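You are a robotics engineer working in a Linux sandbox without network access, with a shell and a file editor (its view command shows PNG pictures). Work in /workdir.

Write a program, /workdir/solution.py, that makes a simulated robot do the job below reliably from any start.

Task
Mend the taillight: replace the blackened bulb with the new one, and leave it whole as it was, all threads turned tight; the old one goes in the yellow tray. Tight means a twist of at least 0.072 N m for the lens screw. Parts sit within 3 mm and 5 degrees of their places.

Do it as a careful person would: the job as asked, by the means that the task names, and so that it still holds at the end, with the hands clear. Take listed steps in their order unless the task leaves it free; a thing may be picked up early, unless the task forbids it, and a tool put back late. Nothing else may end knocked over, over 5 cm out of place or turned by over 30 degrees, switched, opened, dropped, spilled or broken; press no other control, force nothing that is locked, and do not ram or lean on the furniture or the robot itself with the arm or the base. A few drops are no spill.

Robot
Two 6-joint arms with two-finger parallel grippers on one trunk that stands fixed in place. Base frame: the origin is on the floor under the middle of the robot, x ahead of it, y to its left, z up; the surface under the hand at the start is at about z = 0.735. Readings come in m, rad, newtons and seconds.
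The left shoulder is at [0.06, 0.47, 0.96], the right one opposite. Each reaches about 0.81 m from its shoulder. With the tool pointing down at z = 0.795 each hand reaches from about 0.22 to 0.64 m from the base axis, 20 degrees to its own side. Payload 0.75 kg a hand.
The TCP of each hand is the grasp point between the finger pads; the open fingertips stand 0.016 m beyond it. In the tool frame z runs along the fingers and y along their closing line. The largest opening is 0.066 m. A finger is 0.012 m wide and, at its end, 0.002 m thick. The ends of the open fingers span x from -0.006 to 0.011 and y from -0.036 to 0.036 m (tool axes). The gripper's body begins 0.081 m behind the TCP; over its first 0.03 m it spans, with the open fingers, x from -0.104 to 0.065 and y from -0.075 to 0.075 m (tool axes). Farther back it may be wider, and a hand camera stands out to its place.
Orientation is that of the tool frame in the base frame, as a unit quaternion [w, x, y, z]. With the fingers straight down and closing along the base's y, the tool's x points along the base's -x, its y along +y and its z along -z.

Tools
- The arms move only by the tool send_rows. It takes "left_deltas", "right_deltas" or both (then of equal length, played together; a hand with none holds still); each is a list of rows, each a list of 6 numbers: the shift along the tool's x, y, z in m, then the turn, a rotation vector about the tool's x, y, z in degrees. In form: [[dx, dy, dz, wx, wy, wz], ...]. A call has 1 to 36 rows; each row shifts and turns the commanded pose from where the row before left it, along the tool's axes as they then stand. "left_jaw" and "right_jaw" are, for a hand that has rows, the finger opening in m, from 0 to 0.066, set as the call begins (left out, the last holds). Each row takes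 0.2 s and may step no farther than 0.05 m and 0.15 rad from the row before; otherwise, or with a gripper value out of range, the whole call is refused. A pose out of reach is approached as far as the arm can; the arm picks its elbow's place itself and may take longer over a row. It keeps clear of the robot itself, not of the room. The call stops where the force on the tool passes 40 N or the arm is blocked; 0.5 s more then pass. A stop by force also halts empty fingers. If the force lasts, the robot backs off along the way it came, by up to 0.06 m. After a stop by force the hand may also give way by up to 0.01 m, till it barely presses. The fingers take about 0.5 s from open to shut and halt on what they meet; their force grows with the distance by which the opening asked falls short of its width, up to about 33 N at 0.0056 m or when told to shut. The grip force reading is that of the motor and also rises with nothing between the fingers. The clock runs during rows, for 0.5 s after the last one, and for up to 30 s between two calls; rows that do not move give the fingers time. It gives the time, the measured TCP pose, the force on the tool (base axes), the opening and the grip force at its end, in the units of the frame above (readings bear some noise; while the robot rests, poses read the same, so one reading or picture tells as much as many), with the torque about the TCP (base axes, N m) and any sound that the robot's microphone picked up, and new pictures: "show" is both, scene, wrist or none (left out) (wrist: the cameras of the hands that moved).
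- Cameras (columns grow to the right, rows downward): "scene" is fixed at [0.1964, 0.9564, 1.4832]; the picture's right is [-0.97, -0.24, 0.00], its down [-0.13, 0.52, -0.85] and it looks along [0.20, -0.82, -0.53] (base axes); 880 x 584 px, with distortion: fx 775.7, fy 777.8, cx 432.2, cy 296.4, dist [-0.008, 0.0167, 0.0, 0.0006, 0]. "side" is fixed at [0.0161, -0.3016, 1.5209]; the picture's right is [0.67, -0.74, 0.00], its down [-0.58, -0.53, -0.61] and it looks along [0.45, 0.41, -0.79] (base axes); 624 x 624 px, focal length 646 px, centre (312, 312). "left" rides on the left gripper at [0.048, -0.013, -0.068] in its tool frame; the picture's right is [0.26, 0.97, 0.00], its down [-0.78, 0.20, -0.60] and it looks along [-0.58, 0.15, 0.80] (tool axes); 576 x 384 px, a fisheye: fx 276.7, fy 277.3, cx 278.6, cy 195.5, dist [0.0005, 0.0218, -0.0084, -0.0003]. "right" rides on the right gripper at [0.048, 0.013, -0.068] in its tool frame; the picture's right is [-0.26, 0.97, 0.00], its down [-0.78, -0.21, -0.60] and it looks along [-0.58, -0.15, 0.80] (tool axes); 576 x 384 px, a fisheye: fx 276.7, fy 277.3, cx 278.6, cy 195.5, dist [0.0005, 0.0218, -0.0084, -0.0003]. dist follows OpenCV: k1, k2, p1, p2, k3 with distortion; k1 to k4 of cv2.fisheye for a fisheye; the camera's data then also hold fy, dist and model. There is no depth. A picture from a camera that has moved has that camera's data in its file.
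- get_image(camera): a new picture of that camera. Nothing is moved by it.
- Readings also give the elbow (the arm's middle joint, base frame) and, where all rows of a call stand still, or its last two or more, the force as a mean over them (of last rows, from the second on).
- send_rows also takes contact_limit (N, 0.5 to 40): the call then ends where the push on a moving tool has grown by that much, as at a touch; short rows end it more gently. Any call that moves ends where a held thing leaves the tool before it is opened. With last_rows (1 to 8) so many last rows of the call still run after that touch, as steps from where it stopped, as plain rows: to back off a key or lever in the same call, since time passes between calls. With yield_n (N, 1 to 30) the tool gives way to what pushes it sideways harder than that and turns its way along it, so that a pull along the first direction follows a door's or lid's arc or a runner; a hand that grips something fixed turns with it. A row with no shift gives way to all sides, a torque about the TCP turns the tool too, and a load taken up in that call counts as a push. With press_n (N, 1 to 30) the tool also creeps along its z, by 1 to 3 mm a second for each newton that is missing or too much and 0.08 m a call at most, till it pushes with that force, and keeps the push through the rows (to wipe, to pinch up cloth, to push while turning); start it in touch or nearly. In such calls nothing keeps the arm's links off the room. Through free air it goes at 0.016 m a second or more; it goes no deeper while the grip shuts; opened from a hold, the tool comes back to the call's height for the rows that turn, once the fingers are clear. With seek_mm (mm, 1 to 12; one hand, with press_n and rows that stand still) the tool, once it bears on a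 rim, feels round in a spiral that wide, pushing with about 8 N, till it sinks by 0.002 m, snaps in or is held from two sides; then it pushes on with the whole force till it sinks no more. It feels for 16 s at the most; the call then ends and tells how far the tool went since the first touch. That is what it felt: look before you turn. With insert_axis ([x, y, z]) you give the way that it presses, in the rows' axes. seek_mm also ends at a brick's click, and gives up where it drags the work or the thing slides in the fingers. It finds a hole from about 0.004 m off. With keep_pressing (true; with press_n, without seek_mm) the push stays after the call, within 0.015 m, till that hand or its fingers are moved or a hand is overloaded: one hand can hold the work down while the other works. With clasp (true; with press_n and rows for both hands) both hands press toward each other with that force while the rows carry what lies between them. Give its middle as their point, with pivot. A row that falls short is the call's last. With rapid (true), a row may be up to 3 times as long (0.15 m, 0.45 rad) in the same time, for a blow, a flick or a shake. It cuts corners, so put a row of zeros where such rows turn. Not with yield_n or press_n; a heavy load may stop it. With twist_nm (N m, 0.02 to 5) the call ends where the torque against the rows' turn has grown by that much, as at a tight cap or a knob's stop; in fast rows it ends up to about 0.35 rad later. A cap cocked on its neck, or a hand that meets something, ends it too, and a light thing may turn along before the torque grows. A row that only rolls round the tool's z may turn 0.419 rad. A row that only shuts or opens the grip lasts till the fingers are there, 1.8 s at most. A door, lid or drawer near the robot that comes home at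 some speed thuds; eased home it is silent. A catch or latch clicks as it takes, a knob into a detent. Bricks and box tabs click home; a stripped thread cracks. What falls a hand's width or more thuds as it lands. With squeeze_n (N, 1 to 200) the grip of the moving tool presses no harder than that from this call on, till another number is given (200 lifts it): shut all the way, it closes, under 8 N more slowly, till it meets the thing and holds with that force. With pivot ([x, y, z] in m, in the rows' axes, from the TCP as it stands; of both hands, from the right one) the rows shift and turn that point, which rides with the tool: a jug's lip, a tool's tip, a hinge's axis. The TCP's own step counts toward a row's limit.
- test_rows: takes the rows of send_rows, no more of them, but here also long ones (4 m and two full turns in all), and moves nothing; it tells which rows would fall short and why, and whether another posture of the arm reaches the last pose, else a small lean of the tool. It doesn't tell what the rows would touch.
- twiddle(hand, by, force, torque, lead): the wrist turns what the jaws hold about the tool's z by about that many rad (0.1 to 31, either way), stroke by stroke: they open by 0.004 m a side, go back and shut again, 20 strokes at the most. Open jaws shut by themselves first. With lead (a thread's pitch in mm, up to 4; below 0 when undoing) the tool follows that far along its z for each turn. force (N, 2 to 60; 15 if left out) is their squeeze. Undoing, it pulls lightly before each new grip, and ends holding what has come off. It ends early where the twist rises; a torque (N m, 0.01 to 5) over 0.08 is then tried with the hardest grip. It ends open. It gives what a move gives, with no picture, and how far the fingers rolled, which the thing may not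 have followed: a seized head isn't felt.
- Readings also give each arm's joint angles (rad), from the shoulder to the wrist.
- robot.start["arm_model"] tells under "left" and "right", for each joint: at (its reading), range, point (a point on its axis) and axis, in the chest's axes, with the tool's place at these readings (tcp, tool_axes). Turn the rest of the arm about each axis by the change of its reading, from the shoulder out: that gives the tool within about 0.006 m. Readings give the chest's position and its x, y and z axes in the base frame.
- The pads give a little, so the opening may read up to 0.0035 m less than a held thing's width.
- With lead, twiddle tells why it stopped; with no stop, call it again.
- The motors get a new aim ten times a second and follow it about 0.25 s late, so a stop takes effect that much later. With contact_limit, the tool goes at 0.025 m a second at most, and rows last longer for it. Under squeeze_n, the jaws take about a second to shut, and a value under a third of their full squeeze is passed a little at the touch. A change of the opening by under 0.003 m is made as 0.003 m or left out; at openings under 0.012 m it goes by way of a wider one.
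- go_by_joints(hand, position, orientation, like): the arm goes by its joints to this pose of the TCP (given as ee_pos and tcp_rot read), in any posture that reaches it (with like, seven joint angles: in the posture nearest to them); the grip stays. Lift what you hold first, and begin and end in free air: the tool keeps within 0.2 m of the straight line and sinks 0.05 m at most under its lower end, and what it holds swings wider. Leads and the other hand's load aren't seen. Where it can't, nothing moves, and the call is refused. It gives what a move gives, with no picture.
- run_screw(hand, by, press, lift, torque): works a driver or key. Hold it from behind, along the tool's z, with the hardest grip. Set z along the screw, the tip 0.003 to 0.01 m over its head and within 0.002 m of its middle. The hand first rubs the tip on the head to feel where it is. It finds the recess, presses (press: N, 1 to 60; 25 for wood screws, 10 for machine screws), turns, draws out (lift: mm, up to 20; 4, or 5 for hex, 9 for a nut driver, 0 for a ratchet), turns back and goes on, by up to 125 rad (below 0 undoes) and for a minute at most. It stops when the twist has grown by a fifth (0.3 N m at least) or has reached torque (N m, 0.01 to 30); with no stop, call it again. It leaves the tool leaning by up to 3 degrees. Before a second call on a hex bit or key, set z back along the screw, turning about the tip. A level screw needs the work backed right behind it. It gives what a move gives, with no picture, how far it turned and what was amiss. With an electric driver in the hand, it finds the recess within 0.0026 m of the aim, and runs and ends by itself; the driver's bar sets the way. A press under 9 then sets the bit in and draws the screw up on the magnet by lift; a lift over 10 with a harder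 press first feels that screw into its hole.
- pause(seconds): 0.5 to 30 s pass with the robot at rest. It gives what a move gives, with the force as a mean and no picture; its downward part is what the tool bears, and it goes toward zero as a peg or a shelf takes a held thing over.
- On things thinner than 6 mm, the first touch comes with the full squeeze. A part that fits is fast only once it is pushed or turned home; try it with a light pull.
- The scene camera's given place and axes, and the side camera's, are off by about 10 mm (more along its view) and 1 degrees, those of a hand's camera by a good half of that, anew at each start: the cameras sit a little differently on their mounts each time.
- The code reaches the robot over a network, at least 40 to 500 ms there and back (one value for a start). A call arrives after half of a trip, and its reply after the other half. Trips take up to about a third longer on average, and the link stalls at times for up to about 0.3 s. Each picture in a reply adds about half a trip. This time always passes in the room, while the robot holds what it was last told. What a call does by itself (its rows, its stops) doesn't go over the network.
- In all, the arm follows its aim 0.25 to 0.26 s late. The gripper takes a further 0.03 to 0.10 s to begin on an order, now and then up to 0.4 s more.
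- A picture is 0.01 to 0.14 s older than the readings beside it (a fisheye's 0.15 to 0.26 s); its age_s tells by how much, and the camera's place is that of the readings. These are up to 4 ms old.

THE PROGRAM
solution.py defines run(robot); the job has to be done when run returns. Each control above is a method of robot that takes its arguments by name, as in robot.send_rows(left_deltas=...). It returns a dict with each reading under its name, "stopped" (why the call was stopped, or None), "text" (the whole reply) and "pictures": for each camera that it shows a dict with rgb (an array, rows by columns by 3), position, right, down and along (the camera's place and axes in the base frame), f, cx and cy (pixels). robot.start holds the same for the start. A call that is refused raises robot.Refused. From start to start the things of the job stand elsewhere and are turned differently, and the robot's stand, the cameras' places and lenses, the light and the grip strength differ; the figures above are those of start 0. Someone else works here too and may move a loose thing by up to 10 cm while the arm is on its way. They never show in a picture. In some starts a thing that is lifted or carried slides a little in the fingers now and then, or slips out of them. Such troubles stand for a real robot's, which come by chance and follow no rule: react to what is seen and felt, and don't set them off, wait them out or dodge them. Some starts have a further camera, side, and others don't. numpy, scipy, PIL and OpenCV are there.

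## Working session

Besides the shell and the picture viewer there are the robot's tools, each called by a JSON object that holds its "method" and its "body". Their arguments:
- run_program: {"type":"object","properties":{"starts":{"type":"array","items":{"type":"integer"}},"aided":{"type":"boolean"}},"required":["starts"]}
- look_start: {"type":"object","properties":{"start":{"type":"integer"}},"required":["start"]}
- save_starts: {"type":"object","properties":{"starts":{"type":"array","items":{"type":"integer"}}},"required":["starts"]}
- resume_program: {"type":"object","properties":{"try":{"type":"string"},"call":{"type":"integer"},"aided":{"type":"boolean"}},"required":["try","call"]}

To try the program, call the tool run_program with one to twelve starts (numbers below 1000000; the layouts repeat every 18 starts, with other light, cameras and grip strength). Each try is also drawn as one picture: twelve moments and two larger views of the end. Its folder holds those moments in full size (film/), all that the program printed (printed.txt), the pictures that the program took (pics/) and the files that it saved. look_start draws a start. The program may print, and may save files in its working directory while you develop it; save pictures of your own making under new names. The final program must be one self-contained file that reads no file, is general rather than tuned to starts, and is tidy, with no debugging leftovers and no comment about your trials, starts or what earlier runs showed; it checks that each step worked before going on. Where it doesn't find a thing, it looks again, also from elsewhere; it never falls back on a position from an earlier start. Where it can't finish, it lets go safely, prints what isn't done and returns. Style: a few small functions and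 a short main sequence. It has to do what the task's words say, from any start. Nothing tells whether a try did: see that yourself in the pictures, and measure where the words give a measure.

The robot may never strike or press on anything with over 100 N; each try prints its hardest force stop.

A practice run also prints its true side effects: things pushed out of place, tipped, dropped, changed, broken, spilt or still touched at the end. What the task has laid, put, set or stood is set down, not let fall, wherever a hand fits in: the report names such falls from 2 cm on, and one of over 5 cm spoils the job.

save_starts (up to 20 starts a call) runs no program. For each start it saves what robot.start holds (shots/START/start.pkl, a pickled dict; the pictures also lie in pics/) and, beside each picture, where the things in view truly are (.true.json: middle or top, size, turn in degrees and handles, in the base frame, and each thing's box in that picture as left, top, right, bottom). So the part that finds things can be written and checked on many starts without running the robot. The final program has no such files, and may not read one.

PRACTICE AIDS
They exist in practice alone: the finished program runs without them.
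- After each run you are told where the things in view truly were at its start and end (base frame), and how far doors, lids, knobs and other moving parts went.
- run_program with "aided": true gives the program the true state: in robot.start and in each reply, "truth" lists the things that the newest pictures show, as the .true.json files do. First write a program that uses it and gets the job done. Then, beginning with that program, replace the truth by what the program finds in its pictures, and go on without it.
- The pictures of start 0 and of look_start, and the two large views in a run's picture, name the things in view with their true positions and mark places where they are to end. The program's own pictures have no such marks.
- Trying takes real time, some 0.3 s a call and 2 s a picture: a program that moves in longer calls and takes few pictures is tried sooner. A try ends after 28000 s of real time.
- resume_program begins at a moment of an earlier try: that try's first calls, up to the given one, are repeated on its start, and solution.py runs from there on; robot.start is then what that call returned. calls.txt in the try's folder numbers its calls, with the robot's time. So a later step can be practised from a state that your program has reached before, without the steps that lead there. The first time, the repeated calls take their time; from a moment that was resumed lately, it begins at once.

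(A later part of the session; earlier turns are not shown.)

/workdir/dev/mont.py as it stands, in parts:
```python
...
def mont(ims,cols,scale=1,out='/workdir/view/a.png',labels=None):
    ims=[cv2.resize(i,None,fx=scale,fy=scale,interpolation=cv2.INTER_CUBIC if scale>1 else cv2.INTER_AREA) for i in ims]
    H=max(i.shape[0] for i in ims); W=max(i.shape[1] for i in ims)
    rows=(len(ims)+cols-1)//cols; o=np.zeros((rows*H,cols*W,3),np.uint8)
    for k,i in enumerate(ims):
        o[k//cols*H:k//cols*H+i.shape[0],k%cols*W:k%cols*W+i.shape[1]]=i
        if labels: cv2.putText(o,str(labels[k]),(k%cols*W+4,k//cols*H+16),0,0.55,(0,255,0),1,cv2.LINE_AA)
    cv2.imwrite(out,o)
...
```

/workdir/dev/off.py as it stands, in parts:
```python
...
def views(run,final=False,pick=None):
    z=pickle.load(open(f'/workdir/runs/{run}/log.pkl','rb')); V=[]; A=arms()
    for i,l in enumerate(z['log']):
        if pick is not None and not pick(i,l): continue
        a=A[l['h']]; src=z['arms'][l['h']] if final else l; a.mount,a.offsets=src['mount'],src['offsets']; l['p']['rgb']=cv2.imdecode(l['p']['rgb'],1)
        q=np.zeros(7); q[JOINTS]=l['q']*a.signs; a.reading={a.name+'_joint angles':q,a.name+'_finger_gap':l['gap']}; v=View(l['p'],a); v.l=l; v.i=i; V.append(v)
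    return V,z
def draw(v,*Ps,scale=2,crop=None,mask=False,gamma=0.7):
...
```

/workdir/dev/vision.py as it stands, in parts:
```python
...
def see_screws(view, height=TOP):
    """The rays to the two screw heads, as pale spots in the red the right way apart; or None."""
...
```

```bash
cd /workdir; ls dev; cat dev/core.py
```

```text
C4.pkl
a1.py
a2.py
a3.py
a4.py
a5.py
b1.py
b2.py
b3.py
body.pkl
core.py
core_old.py
dbg.py
e1.py
e10.py
e11.py
e12.py
e13.py
e14.py
e15.py
e16.py
e17.py
e18.py
e2.py
e3.py
e4.py
e5.py
e6.py
e7.py
e8.py
e9.py
fing.pkl
fing.py
grip.txt
h.py
j1.py
j2.py
j3.py
kin.py
lens.pkl
lens.py
lib0.py
lib1.py
lib2.py
lib3.py
mk.sh
mont.py
off.py
plan.py
state.pkl
state2.pkl
state3.pkl
steps.py
t1.py
t2.py
t3.py
t4.py
t5.py
t6.py
vis0.py
vision.py
vision_old.py
"""Mend the taillight: lens off, old bulb into the tray, new bulb in, lens on, both screws tight."""
import cv2
import numpy as np
from numpy.linalg import inv, norm
from scipy.ndimage import gaussian_filter, map_coordinates, maximum_filter
from scipy.optimize import least_squares
from scipy.spatial.transform import Rotation


class Trouble(Exception):
    """A step cannot be finished."""


# ---------------------------------------------------------------- geometry

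X, Y, Z = np.eye(3)


def frame(position=(0, 0, 0), turn=(0, 0, 0)):
    """A pose from a position and a rotation vector."""
    pose = np.eye(4)
    pose[:3, :3], pose[:3, 3] = cv2.Rodrigues(np.array(turn, float))[0], position
    return pose


def apply(pose, points):
    return np.asarray(points) @ pose[:3, :3].T + pose[:3, 3]


def rotvec(pose):
    return Rotation.from_matrix(pose[:3, :3]).as_rotvec()


def unit(vector):
    return vector / (norm(vector, axis=-1, keepdims=True) + 1e-12)


def bearing(vector):
    return np.arctan2(vector[1], vector[0])


def grid(*axes):
    return np.stack(np.meshgrid(*axes), -1).reshape(-1, len(axes))


def down(position, heading=0.0, tilt=0.0):
    """The tool pointing down and tilted towards a heading; its camera is on the side that it comes from."""
    return frame(position, heading * Z) @ frame(turn=(np.pi - tilt) * Y)


# ---------------------------------------------------------------- arms

JOINTS = [0, 1, 3, 4, 5, 6]
AXES = np.array([Z, Y, Y, Z, Y, Z])
LINKS = np.array([0 * Z, [0.0595, 0, 0.3], 0.3 * Z, 0 * Z, 0 * Z, 0.2 * Z])
LOWEST = np.array([-3.0, -1.7, 0.5, -2.4, 0.22, -2.95])          # clear of the stops and of the straight postures
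HIGHEST = np.array([3.0, 1.2, 3.0, 2.4, 2.1, 2.95])
FRICTION = np.array([0.003, 0.014, 0.011, 0.006, 0.006, 0.004])   # rad by which a joint trails its aim
STIFFNESS = np.array([140, 160, 140, 30, 30, 10.0])               # N m / rad
TIP = 0.016                                                       # fingertips beyond the TCP
MOUNTS = {"left": frame([0.0475, -0.0127, -0.068], [-0.5436, -0.4177, 1.2641]),
          "right": frame([0.0475, 0.0127, -0.068], [-0.4479, -0.5828, 1.7599])}


class Arm:
    """One arm and its camera. `aim` holds the commanded joint angles, `offsets` what their readings lack."""

    def __init__(self, robot, name):
        self.robot, self.name, self.reading = robot, name, robot.start
        model = robot.start["arm_model"][name]
        self.shoulder = np.add(model["point"][1], robot.start["chest position"])
        self.side = np.sign(self.shoulder[1])
        self.signs = np.where(AXES[:, 2], np.sign(model["axis"][0][2]), 1)
        self.mount, self.offsets, self.calibrated = MOUNTS[name], np.zeros(6), False
        self.aim, self.sag = self.angles(), np.array([0, -0.01, 0.004, 0, 0, 0])

    def read(self, key):
        return np.array(self.reading[f"{self.name}_{key}"])

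    def angles(self):
        return self.read("joint angles")[JOINTS] * self.signs

    def chain(self, joints):
        pose = frame(self.shoulder)
        for axis, link, angle in zip(AXES, LINKS, joints):
            pose = pose @ frame(turn=angle * axis) @ frame(link)
        return pose

    def pose(self, joints=None):
        """Where the tool truly is at these joint readings, or now."""
        return self.chain((self.angles() if joints is None else joints) + self.offsets)

    def joints(self, target):
        """The joint readings at which the tool is at a pose."""
        wrist, upper, fore = apply(target, -LINKS[5]) - self.shoulder, norm(LINKS[1]), norm(LINKS[2])
        bend = np.arccos(np.clip((wrist @ wrist - upper ** 2 - fore ** 2) / (2 * upper * fore), -1, 1))
        lift = np.arctan2(norm(wrist[:2]), wrist[2]) - np.arctan2(fore * np.sin(bend), upper + fore * np.cos(bend))
        crank = np.arctan2(LINKS[1, 0], LINKS[1, 2])
        hand = inv(frame(turn=bearing(wrist) * Z) @ frame(turn=(lift + bend) * Y)) @ target
        turns = bearing(hand[:, 2]), np.arccos(np.clip(hand[2, 2], -1, 1)), bearing(hand[2, :2] * [-1, 1])
        return np.r_[bearing(wrist), lift - crank, bend + crank, turns] - self.offsets

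    def margin(self, *targets):
        """By how many rad the joints keep inside their working range at all these poses."""
        joints = np.array([self.joints(target) for target in targets])
        return min((joints - LOWEST).min(), (HIGHEST - joints).min())

    def checked(self, target):
        if self.margin(target) < -0.08:
            raise Trouble(f"the {self.name} arm cannot reach {target[:3, 3].round(3)}")
        return self.joints(target)

    def send(self, path, jaw=None, **options):
        """Run through joint aims, a row each. Tells why it stopped early, if it did."""
        if jaw is not None:
            options[f"{self.name}_jaw"] = float(jaw)
        for first in range(0, len(path), 36):
            poses = [self.chain(joints) for joints in [self.aim, *path[first:first + 36]]]
            steps = [inv(a) @ b for a, b in zip(poses, poses[1:])]
            rows = [np.round(np.r_[step[:3, 3], np.degrees(rotvec(step))], 8).tolist() for step in steps]
            self.reading = self.robot.send_rows(**{f"{self.name}_deltas": rows}, **options)
            if self.reading["stopped"]:
                self.aim = self.angles()
                return self.reading["stopped"]
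            self.aim = path[first:first + 36][-1]

    def towards(self, goal, rate=0.1):
        """Joint aims from the present one to a goal, at so many rad a row."""
        change = np.abs(goal - self.aim)
        return list(np.linspace(self.aim, goal, int(max(change[:3].sum() * 1.6, change.sum()) / rate) + 2)[1:])

    def go(self, goal, rate=0.1, **options):
        return self.send(self.towards(goal, rate) + [goal], **options)

    def roll_to(self, wrist, rate=0.41, **options):
        return self.send(self.towards(np.r_[self.aim[:5], wrist], rate), **options)

    def travel(self, target):
        """Go to a pose through free air, by the joints."""
        goal, like = self.checked(target) + self.sag, np.zeros(7)
        pose, like[JOINTS] = self.chain(goal), goal * self.signs
        turn = np.roll(Rotation.from_matrix(pose[:3, :3]).as_quat(), 1)
        self.reading = self.robot.go_by_joints(hand=self.name, position=pose[:3, 3].tolist(),
                                               orientation=turn.tolist(), like=like.tolist())
        self.aim = self.angles() if self.reading["stopped"] else goal

    def move(self, target, step=0.02, **options):
        """Go straight to a pose."""
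        start = self.pose(self.aim - self.sag)
        shift, twist = target[:3, 3] - start[:3, 3], rotvec(inv(start) @ target)
        shares = np.linspace(0, 1, int(max(norm(shift) / step, norm(twist) / 0.1)) + 2)[1:]
        path = [self.checked(frame(t * shift) @ start @ frame(turn=t * twist)) + self.sag for t in shares]
        return self.send(path + path[-1:], **options)

    def rise(self, height, **options):
        return self.move(frame(height * Z) @ self.pose(self.aim - self.sag), **options)

    def reach(self, target, across=0.0015, upright=0.002, tries=4):
        """Come to rest at a pose, helping each joint over its friction. Tells whether it got there."""
        goal, sag = self.checked(target), self.sag
        if np.abs(goal - self.angles()).max() > 0.06 and self.move(target):
            return False
        for _ in range(tries):
            pushed = goal + sag + FRICTION * np.clip((goal - self.angles()) / 0.004, -1, 1)
            if self.send(self.towards(pushed) + [pushed] * 2 + [goal + sag]):
                return False
            error, miss = self.pose()[:3, 3] - target[:3, 3], goal - self.angles()
            sag = sag + 0.35 * miss / max(1, np.abs(miss / FRICTION).max() / 2)
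            if norm(error[:2]) < across and abs(error[2]) < upright:
                self.sag = sag
                return True
        return False

    def loaded(self, force):
        """The joint aims at which the tool, held where it is, pushes downward by so much more."""
        sink = np.array([self.pose(self.aim)[2, 3] - self.pose(self.aim + 1e-4 * e)[2, 3] for e in np.eye(6)]) / 1e-4
        return self.aim + sink * force / STIFFNESS

    def press(self, force):
        return self.send(self.towards(self.loaded(force), 0.03) + [self.loaded(force)] * 2)

    def grip(self, opening, squeeze=200, rows=1):
        """Set the jaws and tell their gap."""
        self.send([self.aim] * rows, opening, squeeze_n=squeeze)
        return float(self.read("finger_gap"))

    def look(self):
        self.send([self.aim] * 2, show="wrist")
        return View(self.reading["pictures"][self.name], self)
```

```bash
cd /workdir/dev; cat vision.py; cat steps.py; cat dbg.py; cat off.py; cat t6.py; cat mk.sh
```

```text
# ---------------------------------------------------------------- pictures

BRIGHTER, WARMER = np.array([0.6, 0.6, 0.6]), np.array([1.2, 0.3, -1.5])
PITCH = 0.0015
MAP = np.stack(np.meshgrid(np.arange(0.14, 0.6, PITCH), np.arange(-0.46, 0.46, PITCH), 0.0), -1)[:, :, 0]
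FINGER_PARTS = [
    [[-0.0012, 0, TIP], [0.0086, 0, TIP], [0.0086, 0.0021, TIP], [0.018, 0.02, -0.028], [-0.022, 0.005, -0.044],
     [0.018, 0.004, -0.044]],
    [[0.02, 0.003, -0.03], [0.02, 0.022, -0.024], [0.02, 0.036, -0.03], [0.02, 0.042, -0.05], [0.02, 0.06, -0.075],
     [-0.03, 0.0, -0.08], [-0.02, 0.003, -0.04]]]


class View:
    """A picture of a hand's fisheye camera with the pose that it was taken from."""

    def __init__(self, picture, arm):
        self.joints, self.tool, self.gap = arm.angles(), arm.pose(), float(arm.read("finger_gap"))
        self.camera = self.tool @ arm.mount
        self.focal, self.centre = np.array([picture["f"], picture["fy"]]), np.array([picture["cx"], picture["cy"]])
        self.lens = np.r_[picture["dist"][3::-1], 1]
        self.rgb = gaussian_filter(picture["rgb"].astype(float), (0.7, 0.7, 0))
        self.clear = self.without_fingers()

    def without_fingers(self):
        """Mask of what the fingers and the lens's dark corners leave free."""
        free = np.zeros(self.rgb.shape[:2], np.uint8)
        cv2.circle(free, self.centre.astype(int), 296, 1, -1)
        free[[0, -1]] = free[:, [0, -1]] = 0
        for side in (-1, 1):
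            for part in FINGER_PARTS:
                corners = self.pixels(apply(self.tool, (np.array(part) + self.gap / 2 * Y) * [1, side, 1]))
                cv2.fillConvexPoly(free, cv2.convexHull(np.int32(corners)), 0)
        return cv2.erode(free, np.ones((7, 7))).astype(float)

    def pixels(self, points, camera=None):
        local = apply(inv(self.camera if camera is None else camera), points)
        radius = norm(local[..., :2], axis=-1, keepdims=True) + 1e-12
        angle = np.arctan2(radius, local[..., 2:])
        return local[..., :2] / radius * angle * np.polyval(self.lens, angle ** 2) * self.focal + self.centre

    def rays(self, pixels):
        plane = (np.asarray(pixels) - self.centre) / self.focal
        angle = radius = norm(plane, axis=-1, keepdims=True)
        for _ in range(8):
            angle = radius / np.polyval(self.lens, angle ** 2)
        return np.concatenate([unit(plane) * np.sin(angle), np.cos(angle)], -1) @ self.camera[:3, :3].T

    def plan(self, image, height):
        """An image of this view as a map of the bench at a height; zero where it is out of sight."""
        pixels = self.pixels(MAP + height * Z).astype(np.float32)
        return cv2.remap((image.T * self.clear.T).T, pixels, None, cv2.INTER_LINEAR)

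    def slopes(self, image=None):
        """The smoothed gradient, by row, column, channel and direction."""
        smooth = gaussian_filter(self.rgb if image is None else image, (1.5, 1.5, 0))
        return np.stack([np.gradient(smooth, axis=1), np.gradient(smooth, axis=0)], -1)

    def outline(self, edges, camera=None):
        """Pixels and picture normals of edge samples."""
        ends = self.pixels(edges, camera)
        return ends[:, 0], unit(ends[:, 1] - ends[:, 0])[:, ::-1] * [-1, 1]

    def snap(self, pixels, normals, tones, reach):
        """The strongest edge of the right tone near each pixel along its normal, and a weight for it."""
        steps = np.arange(-reach - 1, reach + 1.01, 0.5)
        colours = sample(self.rgb, pixels[:, None] + normals[:, None] * steps[:, None])
        change = strength(colours[:, 2:] - colours[:, :-2], tones[:, None])
        best, rows = change[:, 1:-1].argmax(1) + 1, np.arange(len(pixels))
        before, peak, after = (change[rows, best + k] for k in (-1, 0, 1))
        offset = steps[best + 1] + 0.25 * np.clip((before - after) / np.minimum(before - 2 * peak + after, -1e-9), -1, 1)
        return pixels + normals * offset[:, None], np.clip(peak / 10, 0, 1) * (peak >= before) * (peak >= after)


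def strength(change, tones):
    """How much of a change of colour goes the way of the tone; with no tone, any change counts."""
    return np.where(tones.any(-1), (change * tones).sum(-1), norm(change, axis=-1))


def sample(image, pixels):
    """Interpolated values of a picture."""
    if image.ndim == 3:
        return np.stack([sample(image[..., c], pixels) for c in range(image.shape[2])], -1)
    return map_coordinates(image, [pixels[..., 1], pixels[..., 0]], order=1, mode="nearest")


def nearest(image, pixels):
    column, row = np.moveaxis(np.round(pixels).astype(int), -1, 0)
    return image[np.clip(row, 0, image.shape[0] - 1), np.clip(column, 0, image.shape[1] - 1)]


def edges_along(points, spacing):
    """Edge samples (a point and one just beyond it) along a line of points."""
    points = np.array(points, float)
    way = np.r_[0, np.cumsum(norm(np.diff(points, axis=0), axis=1))]
    at = np.arange(spacing / 2, way[-1] - 1e-4, spacing)[:, None] + [0, 1e-4]
    return np.stack([np.interp(at, way, column) for column in points.T], -1)


def rounded(half_x, half_y, radius, height=0.0, spacing=0.004):
    """Edge samples round a level rectangle with round corners."""
    points = [[x * (half_x - radius) + radius * np.cos(a), y * (half_y - radius) + radius * np.sin(a), height]
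              for k, (x, y) in enumerate([(1, 1), (-1, 1), (-1, -1), (1, -1)])
              for a in np.linspace(k, k + 1, 12) * np.pi / 2]
    return edges_along(points + points[:1], spacing)


def finger_edges(gap):
    """The outline of the two fingertips in the tool frame, with the dark side always on the same hand."""
    inner = [[-0.01, 0.0024, -0.0094], [-0.0021, 0.0002, 0.0134]]
    end = [[0.0, 0, TIP], [0.0076, 0, TIP]]
    outer = [[0.009, 0.0028, 0.0142], [0.012, 0.0087, -0.0002]]
    one = np.vstack([edges_along(line, 0.0013) for line in (inner, end, outer)]) + gap / 2 * Y
    return np.vstack([one * [1, -1, 1], one[:, ::-1]])


def fit_mount(mount, views):
    """Where the camera truly sits on the hand, from the fingertips in these views."""
    def moved(change):
        return frame(change[:3]) @ mount @ frame(turn=change[3:])

    def errors(change):
        return np.concatenate([weight * ((view.pixels(points, moved(change)) - seen) * normals).sum(1) / 0.3
                               for view, points, normals, seen, weight in matches] + [change / 0.007])

    span = np.arange(-0.018, 0.0181, 0.001)
    shifts, score = grid(span, span, span[::2]), 0
    for view in views[:4]:
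        pixels, normals = view.outline(finger_edges(view.gap), mount)
        slopes = view.slopes(np.log(view.rgb.max(2, keepdims=True) + 10))[:, :, 0]
        found = nearest(slopes, view.pixels(finger_edges(view.gap)[:, 0] - shifts[:, None], mount))
        score = score + np.clip((found * normals).sum(-1), -0.03, 0.1).sum(1)
    change = np.r_[shifts[np.argmax(score)], 0, 0, 0]
    for reach in (4, 3, 2, 2):
        matches = []
        for view in views:
            edges = finger_edges(view.gap)
            pixels, normals = view.outline(edges, moved(change))
            matches.append((view, edges[:, 0], normals, *view.snap(pixels, normals, BRIGHTER[None], reach)))
        change = least_squares(errors, change, loss="cauchy", x_scale=[1e-3] * 3 + [1e-2] * 3).x
    weights = np.concatenate([match[4] for match in matches])
    return moved(change), np.mean((np.abs(errors(change)[:-6]) < 2) & (weights > 0.3))


def search(view, shape, pose, width, turn):
    """The pose within a width and a turn of the given one at which a shape's edges show best."""
    slopes, best = view.slopes() * view.clear[..., None, None], (-1, pose)
    span = np.linspace(-width, width, 2 * int(min(width / 0.001, 16)) + 1)
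    shifts = grid(span, span, [0])
    for rise, yaw in grid(np.linspace(-1, 1, 5) * min(width / 2, 0.015), np.arange(-turn, turn + 0.001, 0.035)):
        trial = pose @ frame(rise * Z, yaw * Z)
        edges, tones = apply(trial, shape[0][::2]), shape[1][::2]
        found = nearest(slopes, view.pixels(edges[:, 0] + (shifts @ trial[:3, :3].T)[:, None]))
        score = np.clip(strength((found * view.outline(edges)[1][:, None]).sum(-1), tones), 0, 10).sum(1)
        if score.max() > best[0]:
            best = score.max(), trial @ frame(shifts[score.argmax()])
    return best[1]


def fit(views, shape, pose, tilt=0.02, rise=0.004):
    """Refine a thing's pose on its edges. Gives the pose and the share of the edges in sight that agree."""
    (edges, tones), change, spread = shape, np.zeros(6), np.array([0.02, 0.02, rise, tilt, tilt, 0.1]) / 3

    def errors(change):
        trial = pose @ frame(change[:3], change[3:])
        return np.concatenate([weight * ((view.pixels(apply(trial, points)) - seen) * normals).sum(1) / 0.4
                               for view, points, normals, seen, weight in matches] + [change / spread])

    for reach in (5, 3, 2, 2):
        trial, matches = pose @ frame(change[:3], change[3:]), []
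        for view in views:
            pixels, normals = view.outline(apply(trial, edges))
            seen = nearest(view.clear, pixels) > 0
            snapped = view.snap(pixels[seen], normals[seen], tones[seen], reach)
            matches.append((view, edges[seen, 0], normals[seen], *snapped))
        change = least_squares(errors, change, loss="soft_l1", x_scale=[1e-3] * 3 + [1e-2] * 3).x
    weights = np.concatenate([match[4] for match in matches])
    agreeing = np.sum((np.abs(errors(change)[:-6]) < 2) & (weights > 0.3))
    return pose @ frame(change[:3], change[3:]), agreeing / max(len(weights), 25)


def disc(view, image, point, radius, width):
    """The ray to the middle of a round spot that is darker in this image than its ground, and its contrast."""
    along = unit(point - view.camera[:3, 3])
    across = unit(np.cross(view.camera[:3, 1], along))
    plane, pitch = np.array([across, np.cross(along, across)]), radius / 16
    spokes = np.array([[np.cos(a), np.sin(a)] for a in np.arange(24) * np.pi / 12])
    span = np.arange(-width, width, 2 * pitch)
    centres = grid(span, span)

    def at(places):
        return sample(image, view.pixels(point + places @ plane))

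    steps = at(centres[:, None] + 1.25 * radius * spokes) - at(centres[:, None] + 0.75 * radius * spokes)
    contrast = np.sort(steps, axis=1)[:, :16].mean(1)
    circle = np.r_[centres[contrast.argmax()], radius]
    for _ in range(3):
        radii = circle[2] + np.linspace(-0.3, 0.3, 25) * radius
        rise = np.clip(np.gradient(at(circle[:2] + spokes[:, None] * radii[:, None]), axis=1), 0, None) ** 3 + 1e-12
        rim = circle[:2] + spokes * ((rise * radii).sum(1) / rise.sum(1))[:, None]
        circle = least_squares(lambda c: (norm(rim - c[:2], axis=1) - c[2]) / pitch, circle, loss="soft_l1", x_scale=1e-3).x
    return unit(point + circle[:2] @ plane - view.camera[:3, 3]), contrast.max()


def crossing(views, rays):
    """The point nearest to the rays of these views, and by how much they miss it."""
    parts = [(np.eye(3) - np.outer(ray, ray), view.camera[:3, 3]) for view, ray in zip(views, rays)]
    point = np.linalg.solve(sum(p for p, _ in parts), sum(p @ origin for p, origin in parts))
    return point, max(norm(p @ (point - origin)) for p, origin in parts)


def redness(rgb):
    """High on the red lens, low on yellow and brass, about zero on all else."""
    return np.log(rgb + 8) @ [1, -2, 1]


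def ellipse(middle, half_x, half_y):
    angles = np.linspace(0, 2 * np.pi, 61)[:, None]
    return edges_along(middle + half_x * np.cos(angles) * X + half_y * np.sin(angles) * Y, min(0.004, 0.6 * half_y))


def shape_of(*parts):
    """Edge samples and their tones, from (edges, tone) pairs."""
    return np.vstack([edges for edges, _ in parts]), np.vstack([[tone] * len(edges) for edges, tone in parts])


# The taillight's frame has its origin in the middle of the seated lens's top, x along it and the tab on -y.
SCREWS = (-0.046, 0.046)
PLATE, TAB = rounded(0.071, 0.0335, 0.017, -0.0382), rounded(0.0346, 0.0467, 0.0068, -0.0474)
LENS = shape_of((rounded(0.0649, 0.0279, 0.0115), 0 * X))
BODY = shape_of((PLATE[(PLATE[:, 0, 1] > -0.032) | (np.abs(PLATE[:, 0, 0]) > 0.039)], WARMER),
                (TAB[TAB[:, 0, 1] < -0.036], WARMER), (ellipse(-0.0351 * Z, 0.035, 0.023), -BRIGHTER),
                *[(ellipse([x, 0, -0.0075], 0.0024, 0.0024), BRIGHTER) for x in SCREWS])
BOARD, TOP, HEAD = 0.745, 0.795, 0.0025     # heights of the board and the seated lens, and of a screw's head over it


def see_screws(view, height=TOP):
    """The rays to the two screw heads, as pale spots in the red the right way apart; or None."""
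    image = redness(view.rgb)
    red = gaussian_filter(view.plan(image, height), 0.7)
    ring = [np.roll(red, np.int32(np.round(5.5 * np.array([np.cos(a), np.sin(a)]))), (0, 1)) for a in np.arange(12) * 0.5236]
    spot = np.sort(ring, axis=0)[1] - np.maximum(red, 0)
    found = (spot > 0.1) & (spot == maximum_filter(spot, 9))
    points, scores = MAP[found] + height * Z, spot[found]
    pairs = np.minimum(scores, scores[:, None]) * (np.abs(norm(points - points[:, None], axis=-1) - 0.092) < 0.012)
    if not pairs.any():
        return None
    ends = sorted(points[list(np.unravel_index(pairs.argmax(), pairs.shape))], key=lambda point: -point[1])
    return np.array([disc(view, image, point, 0.0043, 0.004)[0] for point in ends])


def lens_between(view, rays):
    """The lens's pose from the rays to its screws; their spacing tells the height."""
    ends = rays / -rays[:, 2:]
    ends = view.camera[:3, 3] + ends * 0.092 / norm(ends[1] - ends[0])
    return frame(ends.mean(0) - HEAD * Z, bearing(ends[1] - ends[0]) * Z)


# ---------------------------------------------------------------- looking round

SAFE = 0.88     # height of the TCP for travelling


def lift_clear(arm, height=SAFE):
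    if arm.pose()[2, 3] < height - 0.01:
        arm.rise(height - arm.pose()[2, 3] + 0.005)


def park(arm):
    lift_clear(arm)
    arm.travel(down([0.22, 0.38 * arm.side, 1.0], -0.5 * arm.side))


def look_at(arm, point, distance, swing=0.0, tilt=0.1, roll=0.0):
    """A view of a point from the arm's own side, tilted as far as its reach needs; None if there is no such pose."""
    heading = bearing(point - arm.shoulder) - arm.side * swing
    for more in np.arange(0, 0.7, 0.1):
        target = down(point, heading, tilt + more) @ frame(turn=roll * Z) @ frame([0.35 * distance - 0.02, 0, -distance])
        if arm.margin(target) > 0.05:
            lift_clear(arm, min(SAFE, target[2, 3]))
            arm.travel(target)
            return arm.look()


def vantages(arm, points, distance=0.22):
    """Views of these places on the bench with open fingers, then the same from other sides."""
    arm.grip(0.066)
    for swing, roll in ((0, 0), (0.5, 0.6), (-0.3, -1.2)):
        for point in points:
            view = look_at(arm, np.r_[point[:2], BOARD], distance, swing, roll=roll)
            if view is not None:
                yield view


def find_lens(arm, guess):
    for view in vantages(arm, [guess, [0.42, -0.05], [0.32, 0.2], [0.38, -0.2]]):
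        rays = see_screws(view)
        if rays is not None:
            return lens_between(view, rays)
    raise Trouble("the lens is not to be seen")


def solve_offsets(arm, lens, sights):
    """The joint offsets and the lens's pose that explain the sights of its screws, and each sight's error."""
    def placed(values):
        return frame([*values[6:8], TOP], values[8] * Z)

    def errors(values):
        heads = apply(placed(values), np.outer(SCREWS, X) + HEAD * Z)
        return np.array([np.cross(apply(inv(arm.chain(joints + values[:6]) @ arm.mount), heads), rays)
                         for joints, rays in sights])

    values, spread = np.r_[np.zeros(6), lens[:2, 3], bearing(lens[:, 0])], np.array([0.002, 0.01, 0.01, 0.05, 0.05, 0.05])
    for loss in ("soft_l1", "cauchy"):
        values = least_squares(lambda v: np.r_[errors(v).ravel() / 0.0006, v[:6] / spread], values, loss=loss, x_scale=0.01).x
    return values[:6], placed(values), norm(errors(values), axis=-1).max(1)


def calibrate(arm, guess):
    """Find how the camera sits and what the joint readings lack, from views of the closed taillight. Gives its pose."""
    for _ in range(3):
        lens, views, sights = find_lens(arm, guess), [], []
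        middle = np.r_[lens[:2, 3], TOP]
        for distance, swing, tilt, roll in ((0.14, 0, 0.1, 0), (0.09, 0, 0.1, 1.5), (0.1, 0, 0.1, 2.7), (0.09, 0, 0.1, -1.5),
                                            (0.1, -0.6, 0.5, 0), (0.1, 0.6, 0.5, 0), (0.11, 0.55, 0.85, 0), (0.1, 0, 0.35, 0)):
            view = look_at(arm, middle, distance, swing, tilt, roll)
            rays = see_screws(view) if view else None
            if rays is not None:
                seen = lens_between(view, rays)
                order = 1 if seen[:, 0] @ lens[:, 0] > 0 else -1
                middle = np.r_[seen[:2, 3], TOP]
                sights.append((view.joints, rays[::order] @ view.camera[:3, :3]))
                views.append(view)
                if len(views) < 6:
                    arm.grip(0.025)
                    views.append(arm.look())
                    arm.grip(0.066)
        if len(sights) >= 5:
            arm.mount, share = fit_mount(MOUNTS[arm.name], views)
            arm.offsets, lens, errors = solve_offsets(arm, lens, sights)
            log("calibrate", arm.name, share, (arm.mount - MOUNTS[arm.name])[:3, 3] * 1e3, np.degrees(arm.offsets), errors * 1e3, lens[:2, 3], np.degrees(bearing(lens[:, 0])))
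            if share > 0.5 and np.sum(errors < 0.002) >= max(5, len(sights) - 1):
                arm.calibrated = True
                return lens
    raise Trouble(f"the {arm.name} arm's pictures do not agree")


import pickle, zlib
np.set_printoptions(precision=4,suppress=True,linewidth=200)
LOG=[]; _look=Arm.look; ARMS=[]; TAG=['']
def look(self):
    v=_look(self); p=dict(self.reading['pictures'][self.name]); p['rgb']=cv2.imencode('.png',p['rgb'])[1]
    LOG.append(dict(h=self.name,p=p,q=v.joints,tool=v.tool,mount=self.mount,offsets=self.offsets,truth=self.reading.get('truth'),t=self.reading['clock'],gap=v.gap,tag=__import__('sys')._getframe(2).f_code.co_name)); return v
Arm.look=look
def log(*a): print(*[np.round(x,4) if isinstance(x,(float,np.floating)) else x for x in a])
def save(arms,**kw):
    pickle.dump(dict(log=LOG,arms={a.name:dict(aim=a.aim,sag=a.sag,mount=a.mount,offsets=a.offsets,calibrated=a.calibrated) for a in arms},**kw),open('log.pkl','wb'))
def load(robot,run):
    z=pickle.load(open(f'/workdir/runs/{run}/log.pkl','rb')); A=[Arm(robot,'left'),Arm(robot,'right')]
    for a in A: a.__dict__.update(z['arms'][a.name])
    return *A,z
def things(a,*names):
    d={}
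    for c in('scene',a.name):
        for t in a.robot.get_image(camera=c).get('truth') or []:
            if 'centre' in t and any(n in t['name'] for n in names): d[t['name'],tuple(t['centre'])]=(t['name'][:9],t['centre'],t.get('yaw'),t.get('tilt'))
    return list(d.values())
def st(a,tag=''):
    print(tag,a.name[0],'t',a.reading['clock'],a.pose()[:3,3],'w %.2f'%a.angles()[5],'F',a.read('ft_force'),'Mz',a.read('moment')[2],'gap',a.read('finger_gap'),a.read('grip_force'),a.reading['stopped'] or '',[l for l in a.reading['text'].split('\n') if not l.startswith(('left','right','chest','clock'))] or '')
import sys,pickle,types; sys.path.insert(0,'/workdir/dev')
for f in('core','vision','steps'): exec(open(f'/workdir/dev/{f}.py').read())
from mont import mont
np.set_printoptions(precision=4,suppress=True,linewidth=200)
def log(*a): print(*a)
def arms(s=0):
    rob=types.SimpleNamespace(start=pickle.load(open(f'/workdir/shots/{s}/start.pkl','rb'))); return {h:Arm(rob,h) for h in('left','right')}
def views(run,final=False,pick=None):
    z=pickle.load(open(f'/workdir/runs/{run}/log.pkl','rb')); V=[]; A=arms()
    for i,l in enumerate(z['log']):
        if pick is not None and not pick(i,l): continue
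        a=A[l['h']]; src=z['arms'][l['h']] if final else l; a.mount,a.offsets=src['mount'],src['offsets']; l['p']['rgb']=cv2.imdecode(l['p']['rgb'],1)
        q=np.zeros(7); q[JOINTS]=l['q']*a.signs; a.reading={a.name+'_joint angles':q,a.name+'_finger_gap':l['gap']}; v=View(l['p'],a); v.l=l; v.i=i; V.append(v)
    return V,z
def draw(v,*Ps,scale=2,crop=None,mask=False,gamma=0.7):
    im=(255*(v.l['p']['rgb'][:,:,::-1]/255.)**gamma).astype(np.uint8)
    if mask: im[...,1][v.clear==0]//=2
    im=cv2.resize(im,None,fx=scale,fy=scale,interpolation=cv2.INTER_CUBIC); cols=[(0,255,0),(255,0,255),(255,255,0),(0,255,255),(255,128,0)]
    for k,P in enumerate(Ps):
        for u in v.pixels(np.reshape(P,(-1,3))):
            if np.all(np.abs(u)<5000): cv2.circle(im,tuple(int(round(a)) for a in ((u+0.5)*scale-0.5)*16),18,cols[k%5],-1,cv2.LINE_AA,4)
    if crop is not None:
        c=(v.pixels(crop[0])*scale).astype(int); w,h=crop[1]; c=np.clip(c,0,np.array(im.shape[1::-1])-1); im=np.pad(im,((h,h),(w,w),(0,0)))[c[1]+h//2:c[1]+h//2+h,c[0]+w//2:c[0]+w//2+w]
    return im
def top(m): return np.ascontiguousarray(np.swapaxes(m,0,1)[::-1,::-1])
def run(robot):
    L,R=Arm(robot,'left'),Arm(robot,'right')
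    try:
        park(R); st(R); print(R.aim-R.angles()); W=calibrate(L,[0.4,0.0]); st(L)
        for v,_ in zip(vantages(L,[[0.33,0.08],[0.3,0.28],[0.44,0.14]]),range(3)): pass
        park(L); W=calibrate(R,W[:2,3])
        for v,_ in zip(vantages(R,[[0.33,0.05],[0.42,-0.2]]),range(2)): pass
        import json,glob
        b=[t for t in sum([robot.get_image(camera=c)['truth'] for c in('scene','right')],[]) if t['name']=='new bulb'][0]
        for roll in(0,1.5): look_at(R,np.array(b['centre']),0.1,roll=roll)
    except Trouble as e: print('TROUBLE',e)
    finally: save([L,R])
#!/bin/bash
cd /workdir/dev; cat $(for f in "$@"; do echo $f.py; done) > ../solution.py; python3 -m py_compile ../solution.py
```

```bash
cd /workdir/dev; cat mont.py; cat > c1.py <<'E'
from off import *
import time
for s in (1,13,16,3):
    V,z=views(f'035_start{s}',pick=lambda i,l:l['gap']>0.06)
    print(s,[(v.i,v.l['h'][0],v.l['tag'][:3],int(see_screws(v) is not None)) for v in V])
V,z=views('035_start1',pick=lambda i,l:l['gap']>0.06)
mont([draw(v,scale=1) for v in V[:12]],4)
E
python3 c1.py
```

```text
import sys,cv2,numpy as np
def mont(ims,cols,scale=1,out='/workdir/view/a.png',labels=None):
    ims=[cv2.resize(i,None,fx=scale,fy=scale,interpolation=cv2.INTER_CUBIC if scale>1 else cv2.INTER_AREA) for i in ims]
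    H=max(i.shape[0] for i in ims); W=max(i.shape[1] for i in ims)
    rows=(len(ims)+cols-1)//cols; o=np.zeros((rows*H,cols*W,3),np.uint8)
    for k,i in enumerate(ims):
        o[k//cols*H:k//cols*H+i.shape[0],k%cols*W:k%cols*W+i.shape[1]]=i
        if labels: cv2.putText(o,str(labels[k]),(k%cols*W+4,k//cols*H+16),0,0.55,(0,255,0),1,cv2.LINE_AA)
    cv2.imwrite(out,o)
if __name__=='__main__':
    mont([cv2.imread(f) for f in sys.argv[3:]],int(sys.argv[1]),float(sys.argv[2]),labels=[f.split('/')[-1][:-4] for f in sys.argv[3:]])
1 [(0, 'l', 'van', 1), (1, 'l', 'cal', 1), (3, 'l', 'cal', 1), (5, 'l', 'cal', 1), (7, 'l', 'cal', 0), (8, 'l', 'cal', 0), (9, 'l', 'cal', 1), (10, 'l', 'cal', 0), (11, 'l', 'cal', 1), (12, 'l', 'van', 1), (13, 'l', 'cal', 1), (15, 'l', 'cal', 1), (17, 'l', 'cal', 1), (19, 'l', 'cal', 0), (20, 'l', 'cal', 0), (21, 'l', 'cal', 1), (22, 'l', 'cal', 0), (23, 'l', 'cal', 0), (24, 'l', 'van', 1), (25, 'l', 'cal', 1), (27, 'l', 'cal', 1), (29, 'l', 'cal', 1), (31, 'l', 'cal', 0), (32, 'l', 'cal', 0), (33, 'l', 'cal', 1), (34, 'l', 'cal', 0), (35, 'l', 'cal', 0)]
13 [(0, 'l', 'van', 1), (1, 'l', 'cal', 1), (3, 'l', 'cal', 0), (4, 'l', 'cal', 1), (6, 'l', 'cal', 0), (7, 'l', 'cal', 0), (8, 'l', 'cal', 0), (9, 'l', 'cal', 0), (10, 'l', 'cal', 0), (11, 'l', 'van', 1), (12, 'l', 'cal', 1), (14, 'l', 'cal', 1), (16, 'l', 'cal', 1), (18, 'l', 'cal', 1), (19, 'l', 'cal', 1), (20, 'l', 'cal', 0), (21, 'l', 'cal', 0), (22, 'l', 'cal', 0), (23, 'l', 'van', 1), (24, 'l', 'van', 0), (25, 'l', 'van', 0), (26, 'l', 'van', 1), (27, 'r', 'van', 1), (28, 'r', 'cal', 1), (30, 'r', 'cal', 1), (32, 'r', 'cal', 1), (34, 'r', 'cal', 1), (35, 'r', 'cal', 0), (36, 'r', 'cal', 1), (37, 'r', 'cal', 0), (38, 'r', 'cal', 0), (39, 'r', 'van', 1), (40, 'r', 'van', 0), (41, 'r', 'van',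 1), (42, 'r', 'run', 0), (43, 'r', 'run', 0)]
16 [(0, 'l', 'van', 0), (1, 'l', 'van', 0), (2, 'l', 'van', 0), (3, 'l', 'van', 0), (4, 'l', 'van', 1), (5, 'l', 'cal', 1), (7, 'l', 'cal', 1), (9, 'l', 'cal', 1), (11, 'l', 'cal', 1), (12, 'l', 'cal', 0), (13, 'l', 'cal', 1), (14, 'l', 'cal', 0), (15, 'l', 'cal', 1), (16, 'l', 'van', 1), (17, 'l', 'van', 0), (18, 'l', 'van', 0), (19, 'l', 'van', 1), (20, 'r', 'van', 1), (21, 'r', 'cal', 1), (23, 'r', 'cal', 1), (25, 'r', 'cal', 1), (27, 'r', 'cal', 1), (28, 'r', 'cal', 1), (29, 'r', 'cal', 1), (30, 'r', 'cal', 0), (31, 'r', 'cal', 1), (32, 'r', 'van', 1), (33, 'r', 'van', 0), (34, 'r', 'van', 1), (35, 'r', 'run', 0), (36, 'r', 'run', 0)]
3 [(0, 'l', 'van', 1), (1, 'l', 'cal', 1), (3, 'l', 'cal', 1), (5, 'l', 'cal', 1), (7, 'l', 'cal', 1), (8, 'l', 'cal', 0), (9, 'l', 'cal', 1), (10, 'l', 'cal', 0), (11, 'l', 'cal', 1), (12, 'l', 'van', 1), (13, 'l', 'van', 0), (14, 'l', 'van', 0), (15, 'l', 'van', 0), (16, 'r', 'van', 1), (17, 'r', 'cal', 1), (19, 'r', 'cal', 1), (21, 'r', 'cal', 1), (23, 'r', 'cal', 1), (24, 'r', 'cal', 0), (25, 'r', 'cal', 1), (26, 'r', 'cal', 0), (27, 'r', 'cal', 0), (28, 'r', 'van', 1), (29, 'r', 'van', 0), (30, 'r', 'van', 1), (31, 'r', 'run', 0), (32, 'r', 'run', 0)]
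```

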